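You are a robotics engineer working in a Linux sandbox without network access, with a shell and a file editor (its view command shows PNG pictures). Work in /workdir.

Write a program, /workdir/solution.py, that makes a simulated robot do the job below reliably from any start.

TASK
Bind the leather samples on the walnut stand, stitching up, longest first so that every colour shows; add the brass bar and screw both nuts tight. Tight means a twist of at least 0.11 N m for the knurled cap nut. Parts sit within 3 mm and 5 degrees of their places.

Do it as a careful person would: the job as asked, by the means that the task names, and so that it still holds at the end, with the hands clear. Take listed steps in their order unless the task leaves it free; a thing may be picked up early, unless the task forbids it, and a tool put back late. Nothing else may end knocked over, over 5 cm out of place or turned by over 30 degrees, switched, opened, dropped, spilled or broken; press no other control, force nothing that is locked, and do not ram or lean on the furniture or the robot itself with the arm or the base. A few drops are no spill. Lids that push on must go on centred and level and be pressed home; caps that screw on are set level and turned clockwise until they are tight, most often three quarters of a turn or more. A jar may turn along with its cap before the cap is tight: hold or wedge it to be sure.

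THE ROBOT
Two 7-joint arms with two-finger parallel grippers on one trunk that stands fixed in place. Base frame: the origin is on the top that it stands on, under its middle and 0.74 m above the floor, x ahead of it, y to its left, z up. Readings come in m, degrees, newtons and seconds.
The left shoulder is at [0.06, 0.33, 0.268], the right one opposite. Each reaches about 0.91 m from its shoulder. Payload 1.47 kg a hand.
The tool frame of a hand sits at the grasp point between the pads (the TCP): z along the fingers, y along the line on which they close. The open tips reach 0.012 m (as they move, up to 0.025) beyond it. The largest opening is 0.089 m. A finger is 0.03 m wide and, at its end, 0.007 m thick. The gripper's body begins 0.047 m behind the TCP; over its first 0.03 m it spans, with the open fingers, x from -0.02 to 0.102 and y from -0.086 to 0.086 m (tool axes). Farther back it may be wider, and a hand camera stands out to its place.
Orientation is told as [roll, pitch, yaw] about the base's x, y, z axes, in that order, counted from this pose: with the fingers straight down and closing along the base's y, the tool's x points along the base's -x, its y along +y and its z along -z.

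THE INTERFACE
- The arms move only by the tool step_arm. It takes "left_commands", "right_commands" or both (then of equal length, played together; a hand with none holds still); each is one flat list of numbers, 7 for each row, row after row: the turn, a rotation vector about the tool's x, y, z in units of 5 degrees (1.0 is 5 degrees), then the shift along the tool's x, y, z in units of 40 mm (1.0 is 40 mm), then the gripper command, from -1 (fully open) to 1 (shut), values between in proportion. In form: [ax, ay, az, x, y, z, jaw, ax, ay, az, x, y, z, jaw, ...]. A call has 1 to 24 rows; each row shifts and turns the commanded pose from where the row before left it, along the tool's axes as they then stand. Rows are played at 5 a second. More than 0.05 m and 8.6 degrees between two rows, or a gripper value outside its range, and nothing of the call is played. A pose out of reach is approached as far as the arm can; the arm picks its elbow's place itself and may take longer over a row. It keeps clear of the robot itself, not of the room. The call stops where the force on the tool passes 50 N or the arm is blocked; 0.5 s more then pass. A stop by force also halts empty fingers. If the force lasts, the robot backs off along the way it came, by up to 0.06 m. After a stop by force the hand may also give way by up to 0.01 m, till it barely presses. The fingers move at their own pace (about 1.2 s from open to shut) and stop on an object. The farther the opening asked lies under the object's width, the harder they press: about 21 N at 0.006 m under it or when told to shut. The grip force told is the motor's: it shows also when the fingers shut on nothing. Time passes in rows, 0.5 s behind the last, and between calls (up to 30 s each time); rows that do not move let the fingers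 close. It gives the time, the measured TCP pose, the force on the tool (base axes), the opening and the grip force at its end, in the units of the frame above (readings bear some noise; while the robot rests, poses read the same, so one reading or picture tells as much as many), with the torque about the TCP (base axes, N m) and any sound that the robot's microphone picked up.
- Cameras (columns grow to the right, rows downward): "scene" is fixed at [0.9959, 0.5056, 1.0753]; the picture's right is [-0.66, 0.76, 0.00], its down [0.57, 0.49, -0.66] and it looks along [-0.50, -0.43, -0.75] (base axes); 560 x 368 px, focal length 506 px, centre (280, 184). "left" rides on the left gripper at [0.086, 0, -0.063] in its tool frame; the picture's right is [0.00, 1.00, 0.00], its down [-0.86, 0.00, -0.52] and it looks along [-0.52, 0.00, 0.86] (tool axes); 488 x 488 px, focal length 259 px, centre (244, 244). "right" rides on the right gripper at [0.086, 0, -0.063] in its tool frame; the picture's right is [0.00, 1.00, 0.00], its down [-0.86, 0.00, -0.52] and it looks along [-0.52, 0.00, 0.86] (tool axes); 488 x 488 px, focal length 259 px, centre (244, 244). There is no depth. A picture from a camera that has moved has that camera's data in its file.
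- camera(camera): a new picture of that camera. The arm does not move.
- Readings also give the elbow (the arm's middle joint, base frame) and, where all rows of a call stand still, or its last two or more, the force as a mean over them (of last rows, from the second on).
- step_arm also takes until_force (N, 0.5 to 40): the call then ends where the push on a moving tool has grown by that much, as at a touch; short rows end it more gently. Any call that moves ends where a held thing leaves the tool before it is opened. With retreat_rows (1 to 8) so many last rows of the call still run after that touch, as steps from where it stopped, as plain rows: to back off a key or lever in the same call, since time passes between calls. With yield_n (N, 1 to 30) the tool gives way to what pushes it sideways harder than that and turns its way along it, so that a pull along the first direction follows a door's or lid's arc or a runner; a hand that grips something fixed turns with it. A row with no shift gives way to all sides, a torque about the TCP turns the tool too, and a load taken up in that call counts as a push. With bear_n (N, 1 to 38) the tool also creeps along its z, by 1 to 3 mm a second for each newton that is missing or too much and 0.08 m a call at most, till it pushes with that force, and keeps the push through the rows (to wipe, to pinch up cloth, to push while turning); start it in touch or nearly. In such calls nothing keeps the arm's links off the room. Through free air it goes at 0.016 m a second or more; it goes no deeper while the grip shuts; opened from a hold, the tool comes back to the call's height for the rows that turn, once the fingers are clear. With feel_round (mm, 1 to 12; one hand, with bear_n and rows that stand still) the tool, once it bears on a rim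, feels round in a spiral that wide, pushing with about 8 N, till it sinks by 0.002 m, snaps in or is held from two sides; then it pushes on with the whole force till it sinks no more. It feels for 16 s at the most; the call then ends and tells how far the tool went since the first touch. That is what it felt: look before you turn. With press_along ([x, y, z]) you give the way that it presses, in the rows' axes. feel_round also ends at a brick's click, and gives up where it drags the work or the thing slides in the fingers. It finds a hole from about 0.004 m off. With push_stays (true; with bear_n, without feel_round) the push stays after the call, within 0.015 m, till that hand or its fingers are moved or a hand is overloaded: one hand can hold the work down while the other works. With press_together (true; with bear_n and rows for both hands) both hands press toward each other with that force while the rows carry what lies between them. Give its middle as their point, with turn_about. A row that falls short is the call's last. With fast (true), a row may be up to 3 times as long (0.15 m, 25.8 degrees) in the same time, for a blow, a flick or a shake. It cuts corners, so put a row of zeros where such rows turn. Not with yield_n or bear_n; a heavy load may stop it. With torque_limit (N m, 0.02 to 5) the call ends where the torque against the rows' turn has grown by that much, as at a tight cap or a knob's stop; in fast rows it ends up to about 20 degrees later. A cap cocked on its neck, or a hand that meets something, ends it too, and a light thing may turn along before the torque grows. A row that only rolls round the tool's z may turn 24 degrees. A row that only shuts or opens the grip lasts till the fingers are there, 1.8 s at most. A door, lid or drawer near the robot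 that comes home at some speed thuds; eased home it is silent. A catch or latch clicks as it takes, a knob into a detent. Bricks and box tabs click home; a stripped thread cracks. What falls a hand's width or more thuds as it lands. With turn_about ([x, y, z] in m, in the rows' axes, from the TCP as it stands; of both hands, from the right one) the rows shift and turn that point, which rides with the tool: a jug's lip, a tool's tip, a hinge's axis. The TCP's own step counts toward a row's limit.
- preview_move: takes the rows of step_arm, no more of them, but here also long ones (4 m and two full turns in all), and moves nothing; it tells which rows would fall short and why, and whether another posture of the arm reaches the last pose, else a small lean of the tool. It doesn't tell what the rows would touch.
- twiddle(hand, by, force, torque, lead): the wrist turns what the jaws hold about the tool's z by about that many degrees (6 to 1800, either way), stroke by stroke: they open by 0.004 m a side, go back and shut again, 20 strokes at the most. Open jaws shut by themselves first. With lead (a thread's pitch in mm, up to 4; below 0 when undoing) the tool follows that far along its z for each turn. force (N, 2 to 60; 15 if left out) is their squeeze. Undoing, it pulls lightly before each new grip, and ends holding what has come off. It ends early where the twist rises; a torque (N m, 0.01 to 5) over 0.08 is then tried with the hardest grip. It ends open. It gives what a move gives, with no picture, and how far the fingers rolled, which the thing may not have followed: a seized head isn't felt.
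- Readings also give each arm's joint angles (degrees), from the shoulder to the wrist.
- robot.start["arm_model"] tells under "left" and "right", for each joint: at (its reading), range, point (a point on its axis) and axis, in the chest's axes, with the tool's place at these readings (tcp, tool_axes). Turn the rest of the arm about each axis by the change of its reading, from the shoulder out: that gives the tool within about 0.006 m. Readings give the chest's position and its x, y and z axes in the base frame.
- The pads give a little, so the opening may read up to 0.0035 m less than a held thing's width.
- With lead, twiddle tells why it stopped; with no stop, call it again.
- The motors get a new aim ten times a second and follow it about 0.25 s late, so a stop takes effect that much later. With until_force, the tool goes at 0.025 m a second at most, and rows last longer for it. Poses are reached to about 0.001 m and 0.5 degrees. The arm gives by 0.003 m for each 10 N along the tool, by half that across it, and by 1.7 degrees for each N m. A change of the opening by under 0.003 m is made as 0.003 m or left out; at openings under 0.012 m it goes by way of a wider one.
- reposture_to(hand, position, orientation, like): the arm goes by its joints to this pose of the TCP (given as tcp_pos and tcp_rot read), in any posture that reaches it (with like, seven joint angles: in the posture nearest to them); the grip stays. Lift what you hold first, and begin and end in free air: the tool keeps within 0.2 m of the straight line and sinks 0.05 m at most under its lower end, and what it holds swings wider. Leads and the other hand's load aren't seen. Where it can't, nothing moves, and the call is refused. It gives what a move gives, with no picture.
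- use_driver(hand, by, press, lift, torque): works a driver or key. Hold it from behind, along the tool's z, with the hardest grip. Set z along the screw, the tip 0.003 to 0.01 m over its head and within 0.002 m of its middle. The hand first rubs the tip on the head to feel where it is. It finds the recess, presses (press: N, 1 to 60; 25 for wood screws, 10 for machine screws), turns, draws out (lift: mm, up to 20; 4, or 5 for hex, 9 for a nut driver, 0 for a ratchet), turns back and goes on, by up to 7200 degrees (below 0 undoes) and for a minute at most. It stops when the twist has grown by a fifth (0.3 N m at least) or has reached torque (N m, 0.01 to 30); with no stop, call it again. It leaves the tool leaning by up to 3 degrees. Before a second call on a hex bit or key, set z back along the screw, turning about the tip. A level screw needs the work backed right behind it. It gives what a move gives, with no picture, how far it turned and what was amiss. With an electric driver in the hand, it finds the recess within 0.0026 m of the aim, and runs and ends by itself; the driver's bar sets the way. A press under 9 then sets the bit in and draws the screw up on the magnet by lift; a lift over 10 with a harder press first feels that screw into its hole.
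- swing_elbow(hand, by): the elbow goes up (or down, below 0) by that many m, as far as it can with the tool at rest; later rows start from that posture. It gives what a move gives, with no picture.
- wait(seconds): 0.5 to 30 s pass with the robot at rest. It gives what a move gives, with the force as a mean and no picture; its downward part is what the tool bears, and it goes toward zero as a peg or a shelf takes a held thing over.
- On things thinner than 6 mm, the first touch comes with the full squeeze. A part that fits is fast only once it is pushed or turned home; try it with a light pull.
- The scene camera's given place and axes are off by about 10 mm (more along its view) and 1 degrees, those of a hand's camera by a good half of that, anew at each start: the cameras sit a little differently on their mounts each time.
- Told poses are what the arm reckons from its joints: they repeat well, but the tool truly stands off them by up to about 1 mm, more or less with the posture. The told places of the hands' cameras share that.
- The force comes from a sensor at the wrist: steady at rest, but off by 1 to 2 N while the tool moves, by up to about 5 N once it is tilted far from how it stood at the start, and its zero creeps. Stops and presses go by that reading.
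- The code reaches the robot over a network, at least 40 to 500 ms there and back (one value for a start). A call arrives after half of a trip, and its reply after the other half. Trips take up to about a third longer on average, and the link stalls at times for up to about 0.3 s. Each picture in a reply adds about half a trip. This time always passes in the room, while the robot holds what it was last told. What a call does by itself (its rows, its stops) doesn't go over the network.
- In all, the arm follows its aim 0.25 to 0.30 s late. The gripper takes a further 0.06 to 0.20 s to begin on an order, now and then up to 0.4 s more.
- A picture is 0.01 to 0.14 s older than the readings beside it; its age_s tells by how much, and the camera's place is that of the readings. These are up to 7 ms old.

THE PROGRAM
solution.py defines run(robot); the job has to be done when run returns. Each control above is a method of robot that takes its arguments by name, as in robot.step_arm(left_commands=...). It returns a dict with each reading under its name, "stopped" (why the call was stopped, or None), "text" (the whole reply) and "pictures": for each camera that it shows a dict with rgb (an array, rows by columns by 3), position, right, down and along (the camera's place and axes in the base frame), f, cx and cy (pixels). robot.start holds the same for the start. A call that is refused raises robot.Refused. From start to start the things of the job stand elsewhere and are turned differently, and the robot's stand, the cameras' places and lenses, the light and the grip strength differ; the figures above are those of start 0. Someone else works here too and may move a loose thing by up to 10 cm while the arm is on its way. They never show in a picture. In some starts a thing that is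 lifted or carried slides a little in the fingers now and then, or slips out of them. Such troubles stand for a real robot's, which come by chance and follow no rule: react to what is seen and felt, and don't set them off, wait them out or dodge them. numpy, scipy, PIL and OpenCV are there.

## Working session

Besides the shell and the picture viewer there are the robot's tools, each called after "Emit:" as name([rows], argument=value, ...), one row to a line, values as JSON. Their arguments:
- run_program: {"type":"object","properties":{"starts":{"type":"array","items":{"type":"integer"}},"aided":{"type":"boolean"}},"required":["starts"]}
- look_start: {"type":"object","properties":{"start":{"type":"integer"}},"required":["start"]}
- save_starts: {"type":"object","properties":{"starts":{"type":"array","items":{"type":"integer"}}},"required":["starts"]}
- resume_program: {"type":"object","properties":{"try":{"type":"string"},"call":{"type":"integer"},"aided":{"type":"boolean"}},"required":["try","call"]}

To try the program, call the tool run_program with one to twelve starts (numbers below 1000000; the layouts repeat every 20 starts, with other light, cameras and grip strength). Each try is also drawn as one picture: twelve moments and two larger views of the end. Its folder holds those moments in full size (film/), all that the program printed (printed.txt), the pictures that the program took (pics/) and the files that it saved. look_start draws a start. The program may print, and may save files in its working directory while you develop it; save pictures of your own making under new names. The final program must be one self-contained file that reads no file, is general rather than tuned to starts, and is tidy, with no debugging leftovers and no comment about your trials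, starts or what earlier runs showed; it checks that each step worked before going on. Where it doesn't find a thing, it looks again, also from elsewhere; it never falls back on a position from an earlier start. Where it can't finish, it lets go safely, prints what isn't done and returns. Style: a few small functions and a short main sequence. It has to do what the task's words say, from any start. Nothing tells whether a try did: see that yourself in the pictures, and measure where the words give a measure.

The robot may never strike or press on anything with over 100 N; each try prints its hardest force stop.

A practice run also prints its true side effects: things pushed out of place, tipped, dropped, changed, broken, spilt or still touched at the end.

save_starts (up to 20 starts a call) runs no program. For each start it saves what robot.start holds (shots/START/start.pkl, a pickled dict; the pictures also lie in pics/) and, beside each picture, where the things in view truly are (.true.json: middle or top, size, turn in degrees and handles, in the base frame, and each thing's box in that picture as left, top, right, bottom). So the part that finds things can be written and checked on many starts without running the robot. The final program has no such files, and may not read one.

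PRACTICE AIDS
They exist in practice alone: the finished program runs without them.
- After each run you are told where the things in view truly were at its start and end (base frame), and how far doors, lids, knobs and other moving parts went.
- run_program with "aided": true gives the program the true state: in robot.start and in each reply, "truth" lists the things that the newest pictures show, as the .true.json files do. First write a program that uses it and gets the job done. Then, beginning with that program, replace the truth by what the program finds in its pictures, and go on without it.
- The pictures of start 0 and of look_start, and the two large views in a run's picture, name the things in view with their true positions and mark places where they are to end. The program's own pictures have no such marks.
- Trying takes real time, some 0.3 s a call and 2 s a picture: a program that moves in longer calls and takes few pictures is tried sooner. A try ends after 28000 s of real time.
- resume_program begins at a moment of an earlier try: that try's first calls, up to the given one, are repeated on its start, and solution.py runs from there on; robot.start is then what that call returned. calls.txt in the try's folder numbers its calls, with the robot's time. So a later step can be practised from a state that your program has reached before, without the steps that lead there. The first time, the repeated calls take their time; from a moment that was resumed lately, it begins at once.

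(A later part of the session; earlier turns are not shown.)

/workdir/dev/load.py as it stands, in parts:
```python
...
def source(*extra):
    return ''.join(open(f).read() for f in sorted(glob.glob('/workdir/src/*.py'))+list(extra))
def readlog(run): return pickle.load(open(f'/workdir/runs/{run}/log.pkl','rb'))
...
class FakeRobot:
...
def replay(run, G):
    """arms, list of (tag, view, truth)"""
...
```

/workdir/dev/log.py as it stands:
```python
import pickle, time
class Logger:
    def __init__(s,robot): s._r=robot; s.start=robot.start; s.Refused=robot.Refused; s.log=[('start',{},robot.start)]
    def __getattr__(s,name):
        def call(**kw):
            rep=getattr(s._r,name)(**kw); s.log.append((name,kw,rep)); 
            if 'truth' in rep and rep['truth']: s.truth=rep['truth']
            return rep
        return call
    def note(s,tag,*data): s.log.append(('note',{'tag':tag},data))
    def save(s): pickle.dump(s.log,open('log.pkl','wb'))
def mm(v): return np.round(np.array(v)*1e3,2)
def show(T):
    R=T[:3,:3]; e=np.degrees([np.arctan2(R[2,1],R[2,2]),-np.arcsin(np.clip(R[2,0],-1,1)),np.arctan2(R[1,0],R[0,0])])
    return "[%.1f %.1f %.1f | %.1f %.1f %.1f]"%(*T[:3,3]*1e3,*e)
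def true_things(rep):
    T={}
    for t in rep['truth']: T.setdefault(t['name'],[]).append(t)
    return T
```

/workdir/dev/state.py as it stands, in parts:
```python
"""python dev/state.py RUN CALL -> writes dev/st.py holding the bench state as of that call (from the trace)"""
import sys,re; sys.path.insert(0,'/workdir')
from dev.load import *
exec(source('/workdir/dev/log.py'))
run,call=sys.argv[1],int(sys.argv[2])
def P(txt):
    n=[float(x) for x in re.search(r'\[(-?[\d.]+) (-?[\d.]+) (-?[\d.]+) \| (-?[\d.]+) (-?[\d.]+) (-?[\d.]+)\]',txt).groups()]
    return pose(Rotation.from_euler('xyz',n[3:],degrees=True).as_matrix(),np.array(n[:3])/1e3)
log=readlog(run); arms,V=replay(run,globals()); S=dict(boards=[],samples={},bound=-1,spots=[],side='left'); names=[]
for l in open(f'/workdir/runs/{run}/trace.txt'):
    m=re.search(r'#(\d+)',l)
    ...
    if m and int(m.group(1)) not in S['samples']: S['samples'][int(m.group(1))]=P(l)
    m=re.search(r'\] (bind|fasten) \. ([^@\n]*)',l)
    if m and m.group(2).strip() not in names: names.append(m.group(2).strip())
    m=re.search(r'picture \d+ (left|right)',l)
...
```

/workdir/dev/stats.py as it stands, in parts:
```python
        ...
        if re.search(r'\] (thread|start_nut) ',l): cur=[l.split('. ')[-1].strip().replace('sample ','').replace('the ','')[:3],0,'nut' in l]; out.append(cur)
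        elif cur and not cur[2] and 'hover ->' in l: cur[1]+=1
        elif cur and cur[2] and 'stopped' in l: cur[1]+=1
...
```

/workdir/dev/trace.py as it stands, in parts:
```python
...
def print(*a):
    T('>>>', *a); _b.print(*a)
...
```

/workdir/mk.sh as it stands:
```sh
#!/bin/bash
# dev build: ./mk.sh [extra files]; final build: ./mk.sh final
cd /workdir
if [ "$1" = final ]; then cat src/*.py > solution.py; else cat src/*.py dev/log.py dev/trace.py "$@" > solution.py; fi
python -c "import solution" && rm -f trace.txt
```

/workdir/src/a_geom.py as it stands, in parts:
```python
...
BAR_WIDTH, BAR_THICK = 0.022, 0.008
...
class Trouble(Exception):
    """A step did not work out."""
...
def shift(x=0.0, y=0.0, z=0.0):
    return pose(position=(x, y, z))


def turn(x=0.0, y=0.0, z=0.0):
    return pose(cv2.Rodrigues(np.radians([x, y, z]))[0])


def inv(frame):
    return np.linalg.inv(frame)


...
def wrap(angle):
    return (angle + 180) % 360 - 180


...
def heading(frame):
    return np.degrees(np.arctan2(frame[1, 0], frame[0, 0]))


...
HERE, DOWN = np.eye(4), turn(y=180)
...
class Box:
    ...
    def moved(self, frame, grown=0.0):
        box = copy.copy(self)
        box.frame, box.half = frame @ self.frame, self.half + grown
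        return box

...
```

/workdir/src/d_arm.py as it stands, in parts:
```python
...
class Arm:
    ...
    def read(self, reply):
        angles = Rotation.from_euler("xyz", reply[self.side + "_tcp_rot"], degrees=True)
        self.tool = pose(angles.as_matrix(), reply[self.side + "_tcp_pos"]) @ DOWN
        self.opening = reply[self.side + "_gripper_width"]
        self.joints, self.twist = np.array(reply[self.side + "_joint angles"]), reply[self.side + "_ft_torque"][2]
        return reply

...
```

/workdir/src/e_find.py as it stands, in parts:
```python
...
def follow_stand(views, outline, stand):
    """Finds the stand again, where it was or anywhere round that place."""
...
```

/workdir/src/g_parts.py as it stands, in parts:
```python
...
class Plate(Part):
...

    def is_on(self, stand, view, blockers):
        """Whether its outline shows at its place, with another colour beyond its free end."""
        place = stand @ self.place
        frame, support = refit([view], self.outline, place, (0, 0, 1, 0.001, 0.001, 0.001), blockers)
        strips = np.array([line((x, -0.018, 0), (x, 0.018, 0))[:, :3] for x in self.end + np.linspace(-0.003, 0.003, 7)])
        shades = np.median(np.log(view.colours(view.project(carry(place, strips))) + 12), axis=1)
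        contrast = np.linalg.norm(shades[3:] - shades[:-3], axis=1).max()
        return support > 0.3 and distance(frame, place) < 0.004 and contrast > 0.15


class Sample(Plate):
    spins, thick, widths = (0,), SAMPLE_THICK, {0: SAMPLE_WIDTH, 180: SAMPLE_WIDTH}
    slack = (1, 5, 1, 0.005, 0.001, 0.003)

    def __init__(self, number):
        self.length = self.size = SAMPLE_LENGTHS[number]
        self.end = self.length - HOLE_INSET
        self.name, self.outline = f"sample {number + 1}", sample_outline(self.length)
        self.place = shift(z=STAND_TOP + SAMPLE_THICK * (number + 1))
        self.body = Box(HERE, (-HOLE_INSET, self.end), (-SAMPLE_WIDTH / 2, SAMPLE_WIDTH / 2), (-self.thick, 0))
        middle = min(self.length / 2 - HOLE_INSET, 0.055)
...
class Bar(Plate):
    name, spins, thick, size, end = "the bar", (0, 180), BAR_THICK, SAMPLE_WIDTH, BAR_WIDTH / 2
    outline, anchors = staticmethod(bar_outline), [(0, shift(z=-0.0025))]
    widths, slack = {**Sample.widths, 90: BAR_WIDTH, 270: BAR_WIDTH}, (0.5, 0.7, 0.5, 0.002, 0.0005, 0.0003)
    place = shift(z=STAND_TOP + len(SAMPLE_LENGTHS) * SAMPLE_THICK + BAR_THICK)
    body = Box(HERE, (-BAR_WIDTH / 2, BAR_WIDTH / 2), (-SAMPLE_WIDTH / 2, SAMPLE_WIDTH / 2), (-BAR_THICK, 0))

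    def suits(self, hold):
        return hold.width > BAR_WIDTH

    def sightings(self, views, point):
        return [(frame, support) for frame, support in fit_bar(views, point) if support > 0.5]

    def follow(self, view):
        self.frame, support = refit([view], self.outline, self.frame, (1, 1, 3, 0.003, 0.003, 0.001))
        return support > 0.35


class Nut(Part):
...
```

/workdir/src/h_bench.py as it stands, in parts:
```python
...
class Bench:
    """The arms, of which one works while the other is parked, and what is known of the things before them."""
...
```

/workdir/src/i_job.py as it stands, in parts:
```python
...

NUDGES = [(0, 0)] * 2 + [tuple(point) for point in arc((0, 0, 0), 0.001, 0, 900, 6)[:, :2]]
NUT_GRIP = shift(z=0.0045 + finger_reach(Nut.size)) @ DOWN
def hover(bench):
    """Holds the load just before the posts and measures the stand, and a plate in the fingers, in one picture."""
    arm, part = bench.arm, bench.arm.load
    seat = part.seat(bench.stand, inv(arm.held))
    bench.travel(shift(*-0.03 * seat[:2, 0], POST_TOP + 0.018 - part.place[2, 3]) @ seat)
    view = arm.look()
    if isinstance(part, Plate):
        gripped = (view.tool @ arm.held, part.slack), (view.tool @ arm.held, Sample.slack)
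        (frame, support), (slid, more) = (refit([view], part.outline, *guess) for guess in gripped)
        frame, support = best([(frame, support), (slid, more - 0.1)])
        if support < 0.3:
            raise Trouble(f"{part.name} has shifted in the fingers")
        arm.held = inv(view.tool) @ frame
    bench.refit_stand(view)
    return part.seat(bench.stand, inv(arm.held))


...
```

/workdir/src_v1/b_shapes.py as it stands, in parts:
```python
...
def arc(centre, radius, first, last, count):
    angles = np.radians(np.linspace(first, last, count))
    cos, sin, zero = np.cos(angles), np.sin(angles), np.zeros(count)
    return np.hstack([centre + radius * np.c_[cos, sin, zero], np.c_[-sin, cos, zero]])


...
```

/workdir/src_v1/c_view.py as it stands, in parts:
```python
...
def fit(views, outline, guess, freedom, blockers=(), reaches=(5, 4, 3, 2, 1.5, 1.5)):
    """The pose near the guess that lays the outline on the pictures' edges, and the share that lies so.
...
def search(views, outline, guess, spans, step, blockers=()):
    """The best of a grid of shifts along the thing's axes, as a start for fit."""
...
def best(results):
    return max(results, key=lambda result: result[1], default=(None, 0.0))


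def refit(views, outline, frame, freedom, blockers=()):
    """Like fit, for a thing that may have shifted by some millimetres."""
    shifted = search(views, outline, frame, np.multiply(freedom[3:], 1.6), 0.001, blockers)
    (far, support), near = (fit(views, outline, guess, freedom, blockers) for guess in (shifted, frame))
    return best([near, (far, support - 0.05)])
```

```bash
cd /workdir; python - <<'E'
def sub(f,a,b,n=1):
    s=open('src/'+f).read(); assert s.count(a)>=1,(f,a); assert n!=1 or s.count(a)==1,(f,a,s.count(a)); open('src/'+f,'w').write(s.replace(a,b))
sub('i_job.py','NUDGES = [(0, 0)] * 2 + [tuple(point) for point in arc((0, 0, 0), 0.001, 0, 900, 6)[:, :2]]','NUDGES = 0.001 * np.array([(0, 0), (0, 0), (1, 0), (-1, 0), (0.5, 1), (-0.5, -1), (-0.5, 1), (0.5, -1)])')
sub('i_job.py','''        gripped = (view.tool @ arm.held, part.slack), (view.tool @ arm.held, Sample.slack)
        (frame, support), (slid, more) = (refit([view], part.outline, *guess) for guess in gripped)
        frame, support = best([(frame, support), (slid, more - 0.1)])
        if support < 0.3:
            raise Trouble(f"{part.name} has shifted in the fingers")
        arm.held = inv(view.tool) @ frame
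''','''        arm.held = inv(view.tool) @ part.in_fingers(view, view.tool @ arm.held)
''')
sub('g_parts.py','''    def is_on(self, stand, view, blockers):''','''    def in_fingers(self, view, frame):
        """Where it hangs in the fingers, as near to where it was gripped as the picture allows."""
        fits = [refit([view], self.outline, frame, slack) for slack in self.slacks]
        frame, support = best((frame, support - 0.1 * rank) for rank, (frame, support) in enumerate(fits))
        if support < 0.3:
            raise Trouble(f"{self.name} has shifted in the fingers")
        return frame

    def is_on(self, stand, view, blockers):''')
sub('g_parts.py','    slack = (1, 5, 1, 0.005, 0.001, 0.003)','    slacks = [(1, 5, 1, 0.005, 0.001, 0.003)]')
sub('g_parts.py','    widths, slack = {**Sample.widths, 90: BAR_WIDTH, 270: BAR_WIDTH}, (0.5, 0.7, 0.5, 0.002, 0.0005, 0.0003)','    widths, slacks = {**Sample.widths, 90: BAR_WIDTH, 270: BAR_WIDTH}, [(0.5, 0.7, 0.5, 0.002, 0.0005, 0.0003)] + Sample.slacks')
E
cat > /tmp/t1.py <<'E'
import sys,re,time; sys.path.insert(0,'/workdir')
from dev.load import *
exec(source('/workdir/dev/log.py'))
def true_stand(truth):
    t=[x for x in truth if 'stand' in x['name']]
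    if not t: return None
    t=t[0]; return t
for run in sys.argv[1:]:
    arms,V=replay(run,globals()); log=readlog(run)
    b=Bench(FakeRobot(log[0][2]))
    lines=open(f'runs/{run}/trace.txt').read().split('\n')
    pic=0; fasten=0
    for i,l in enumerate(lines):
        if '] fasten' in l: fasten=1 if 'first' in l else 2
        m=re.search(r'picture (\d+)',l)
        if m: pic=int(m.group(1))
        if fasten and 'hover ->' in l:
            _,v,truth=V[pic-1]; t=true_stand(truth)
            n=[float(x) for x in re.search(r'\[(-?[\d.]+) (-?[\d.]+) (-?[\d.]+) \| (-?[\d.]+) (-?[\d.]+) (-?[\d.]+)\]',lines[i-1]).groups()]
            old=shift(*np.array(n[:3])/1e3)@turn(z=n[5])
            yaw=t['yaw']-90
            if abs(wrap(yaw-n[5]))>90: yaw+=180
            tr=shift(*t['centre'][:2])@turn(z=yaw)@shift(-0.065)
            b.bound=b.parts[:10+fasten]
            carried=[Nut.body.moved(v.tool@shift(z=0.0265)@DOWN)]
            out=[]
            for d in ((0,0),(0.002,0),(-0.002,0.001)):
                f,s=refit([v],b.outline,shift(*d)@tr,(0,0,3,0.005,0.005,0.001),carried); out.append((mm((f-tr)[:3,3]).round(1).tolist(),round(s,2)))
            print(run,pic,v.arm.side,'old',mm((old-tr)[:2,3]).round(1),'new',*out)
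E
python /tmp/t1.py 019_start1 019_start2 019_start3 019_start5 019_start6 019_start7 019_start13 2>&1 | sed 's/np.float64//g' | cut -c1-170
```

```text
019_start1 72 right old [-0.8  1. ] new ([-0.9, 1.0, -0.0], (0.73)) ([-1.0, 1.0, 0.0], (0.65)) ([-1.0, 1.0, 0.0], (0.7))
019_start1 79 right old [-0.1  0.4] new ([0.5, 0.4, 0.2], (0.62)) ([0.4, 0.4, 0.5], (0.57)) ([0.5, 0.4, 0.2], (0.65))
019_start2 55 right old [-0.4  0.9] new ([0.2, 0.9, 0.2], (0.81)) ([0.2, 0.9, 0.1], (0.8)) ([0.2, 0.9, 0.2], (0.76))
019_start2 59 right old [0.4 0.8] new ([1.4, 0.9, 0.3], (0.68)) ([1.4, 1.0, 0.3], (0.68)) ([1.4, 1.0, 0.5], (0.62))
019_start3 65 left old [4.2 0.1] new ([-0.2, 0.4, 0.4], (0.59)) ([2.5, 0.3, 0.5], (0.62)) ([-0.5, 0.5, 0.7], (0.56))
019_start5 124 right old [-0.1 -0. ] new ([-0.0, 0.1, 0.0], (0.81)) ([-0.0, 0.1, 0.0], (0.77)) ([-0.0, 0.1, 0.0], (0.82))
019_start5 131 right old [ 1.8 -0.4] new ([1.8, -0.3, -0.0], (0.57)) ([1.8, -0.4, 0.0], (0.58)) ([0.5, -0.2, -0.2], (0.54))
019_start6 96 left old [1.2 0.6] new ([0.4, 0.3, -1.5], (0.55)) ([0.4, 0.3, -1.5], (0.55)) ([-0.3, 0.4, -0.3], (0.57))
019_start6 100 right old [ 2.7 -0.6] new ([-0.1, -0.6, -0.2], (0.62)) ([-0.1, -0.6, -0.1], (0.55)) ([-0.1, -0.6, -0.1], (0.56))
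019_start6 121 left old [-1.1 -0.9] new ([-0.2, -1.0, 0.3], (0.62)) ([2.4, -1.0, 0.6], (0.63)) ([-0.2, -1.0, 0.4], (0.65))
019_start7 125 right old [ 2.7 -0.4] new ([-0.2, -0.5, 0.1], (0.62)) ([2.7, -0.4, 0.0], (0.59)) ([-0.2, -0.5, 0.0], (0.6))
019_start7 145 left old [-0.6 -0.7] new ([-0.4, -0.6, -0.2], (0.6)) ([-0.6, -0.7, 0.4], (0.54)) ([-0.6, -0.6, 0.1], (0.58))
019_start13 70 left old [ 1.9 -0.9] new ([-0.5, -0.6, -0.4], (0.65)) ([1.9, -0.7, 0.1], (0.64)) ([-0.5, -0.6, -0.3], (0.64))
019_start13 78 left old [ 3.4 -0.4] new ([-0.4, -0.1, 0.1], (0.75)) ([-0.4, -0.1, 0.3], (0.7)) ([-0.4, -0.1, 0.1], (0.75))
019_start13 88 left old [0.1 0.3] new ([0.2, 0.3, 0.1], (0.73)) ([0.2, 0.3, 0.2], (0.66)) ([0.2, 0.3, 0.1], (0.71))
```

```bash
cd /workdir; cat > /tmp/t2.py <<'E'
import sys,re,time; sys.path.insert(0,'/workdir')
from dev.load import *
exec(source('/workdir/dev/log.py'))
rng=np.random.default_rng(1)
for run in sys.argv[1:]:
    arms,V=replay(run,globals()); log=readlog(run)
    b=Bench(FakeRobot(log[0][2]))
    lines=open(f'runs/{run}/trace.txt').read().split('\n')
    pic=0; names=[]; S=[]
    for i,l in enumerate(lines):
        m=re.search(r'\] (bind|fasten) \. ([^@\n]*)',l)
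        if m and m.group(2).strip() not in names: names.append(m.group(2).strip())
        m=re.search(r'picture (\d+)',l)
        if m: pic=int(m.group(1))
        if '] survey' in l and names: S.append((pic,len(names)-1))
    for pic,n in S[:1]+S[-1:]:
        if pic+6>len(V): continue
        views=[v for _,v,_ in V[pic:pic+6]]
        t=[x for _,_,tr in V[pic:pic+6] for x in tr if 'stand' in x['name']][0]
        tr=shift(*t['centre'][:2])@turn(z=t['yaw']-90)@shift(-0.065)
        b.bound=b.parts[:n]
        if fit(views,b.outline,tr,(0,0,3,.005,.005,0))[1]<fit(views,b.outline,tr@shift(0.13)@turn(z=180),(0,0,3,.005,.005,0))[1]: tr=tr@shift(0.13)@turn(z=180)
        out=[]
        for k in range(4):
            a=rng.uniform(0,6.28); r=[0,0.03,0.07,0.1][k]; t0=time.process_time()
            f,s=follow_stand(views,b.outline,shift(r*np.cos(a),r*np.sin(a))@tr@turn(z=rng.uniform(-20,20)*(k>0)))
            out.append('%s %.1f s%.2f t%.0f |'%(mm((f-tr)[:2,3]).round(0),wrap(heading(f)-heading(tr)),s,time.process_time()-t0))
        print(run,pic,n,*out,flush=True)
E
python /tmp/t2.py 019_start3 019_start6 019_start7 019_start9 019_start13 019_start14 019_start0 2>&1 | cut -c1-190
```

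```text
019_start3 45 10 [1. 1.] -0.0 s0.83 t0 | [1. 1.] -0.0 s0.83 t6 | [1. 1.] -0.0 s0.84 t5 | [1. 1.] -0.0 s0.83 t6 |
019_start3 94 12 [1. 1.] -0.4 s0.67 t0 | [1. 1.] -0.4 s0.68 t7 | [1. 1.] -0.4 s0.67 t6 | [1. 1.] -0.4 s0.68 t6 |
019_start6 53 10 [-0.  1.] -0.5 s0.85 t0 | [-0.  1.] -0.5 s0.85 t5 | [-0.  1.] -0.5 s0.85 t5 | [-0.  1.] -0.5 s0.85 t4 |
019_start6 100 12 [-0. -1.] 0.2 s0.75 t0 | [-0. -1.] 0.2 s0.75 t6 | [-0. -1.] 0.2 s0.75 t6 | [-0. -1.] 0.2 s0.75 t5 |
019_start7 22 2 [1. 0.] 0.2 s0.73 t0 | [1. 0.] 0.2 s0.73 t6 | [1. 0.] 0.2 s0.73 t7 | [1. 0.] 0.2 s0.73 t4 |
019_start7 130 12 [ 0. -0.] 0.5 s0.63 t0 | [ 0. -0.] 0.4 s0.64 t5 | [ 0. -0.] 0.5 s0.63 t7 | [ 0. -0.] 0.5 s0.64 t4 |
019_start9 21 2 [1. 1.] 0.3 s0.83 t0 | [1. 1.] 0.3 s0.84 t8 | [1. 1.] 0.3 s0.84 t7 | [1. 1.] 0.3 s0.84 t7 |
019_start9 91 10 [1. 1.] 0.3 s0.84 t0 | [1. 1.] 0.3 s0.84 t6 | [1. 1.] 0.3 s0.85 t5 | [1. 1.] 0.3 s0.85 t5 |
019_start13 29 4 [ 0. -0.] 0.3 s0.73 t0 | [ 0. -0.] 0.3 s0.75 t7 | [ 0. -0.] 0.3 s0.75 t9 | [ 0. -0.] 0.3 s0.76 t8 |
019_start13 78 12 [1. 0.] 0.1 s0.69 t0 | [1. 0.] 0.0 s0.69 t7 | [1. 0.] 0.1 s0.69 t7 | [1. 0.] 0.0 s0.68 t7 |
019_start14 31 6 [-1. -1.] -0.2 s0.73 t0 | [-1. -1.] -0.3 s0.74 t7 | [-1. -1.] -0.3 s0.74 t6 | [-1. -1.] -0.3 s0.74 t6 |
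019_start14 101 10 [-1. -1.] -0.2 s0.80 t0 | [-1. -1.] -0.2 s0.80 t6 | [-1. -1.] -0.2 s0.81 t6 | [-1. -1.] -0.2 s0.81 t6 |
019_start0 25 4 [0. 0.] -0.6 s0.73 t0 | [0. 0.] -0.6 s0.74 t8 | [0. 0.] -0.6 s0.73 t8 | [0. 0.] -0.6 s0.73 t8 |
019_start0 59 4 [0. 0.] -0.5 s0.75 t0 | [0. 0.] -0.5 s0.76 t7 | [0. 0.] -0.5 s0.76 t8 | [0. 0.] -0.6 s0.76 t7 |
```

```bash
cd /workdir; ./mk.sh
```

```text
(no output)
```

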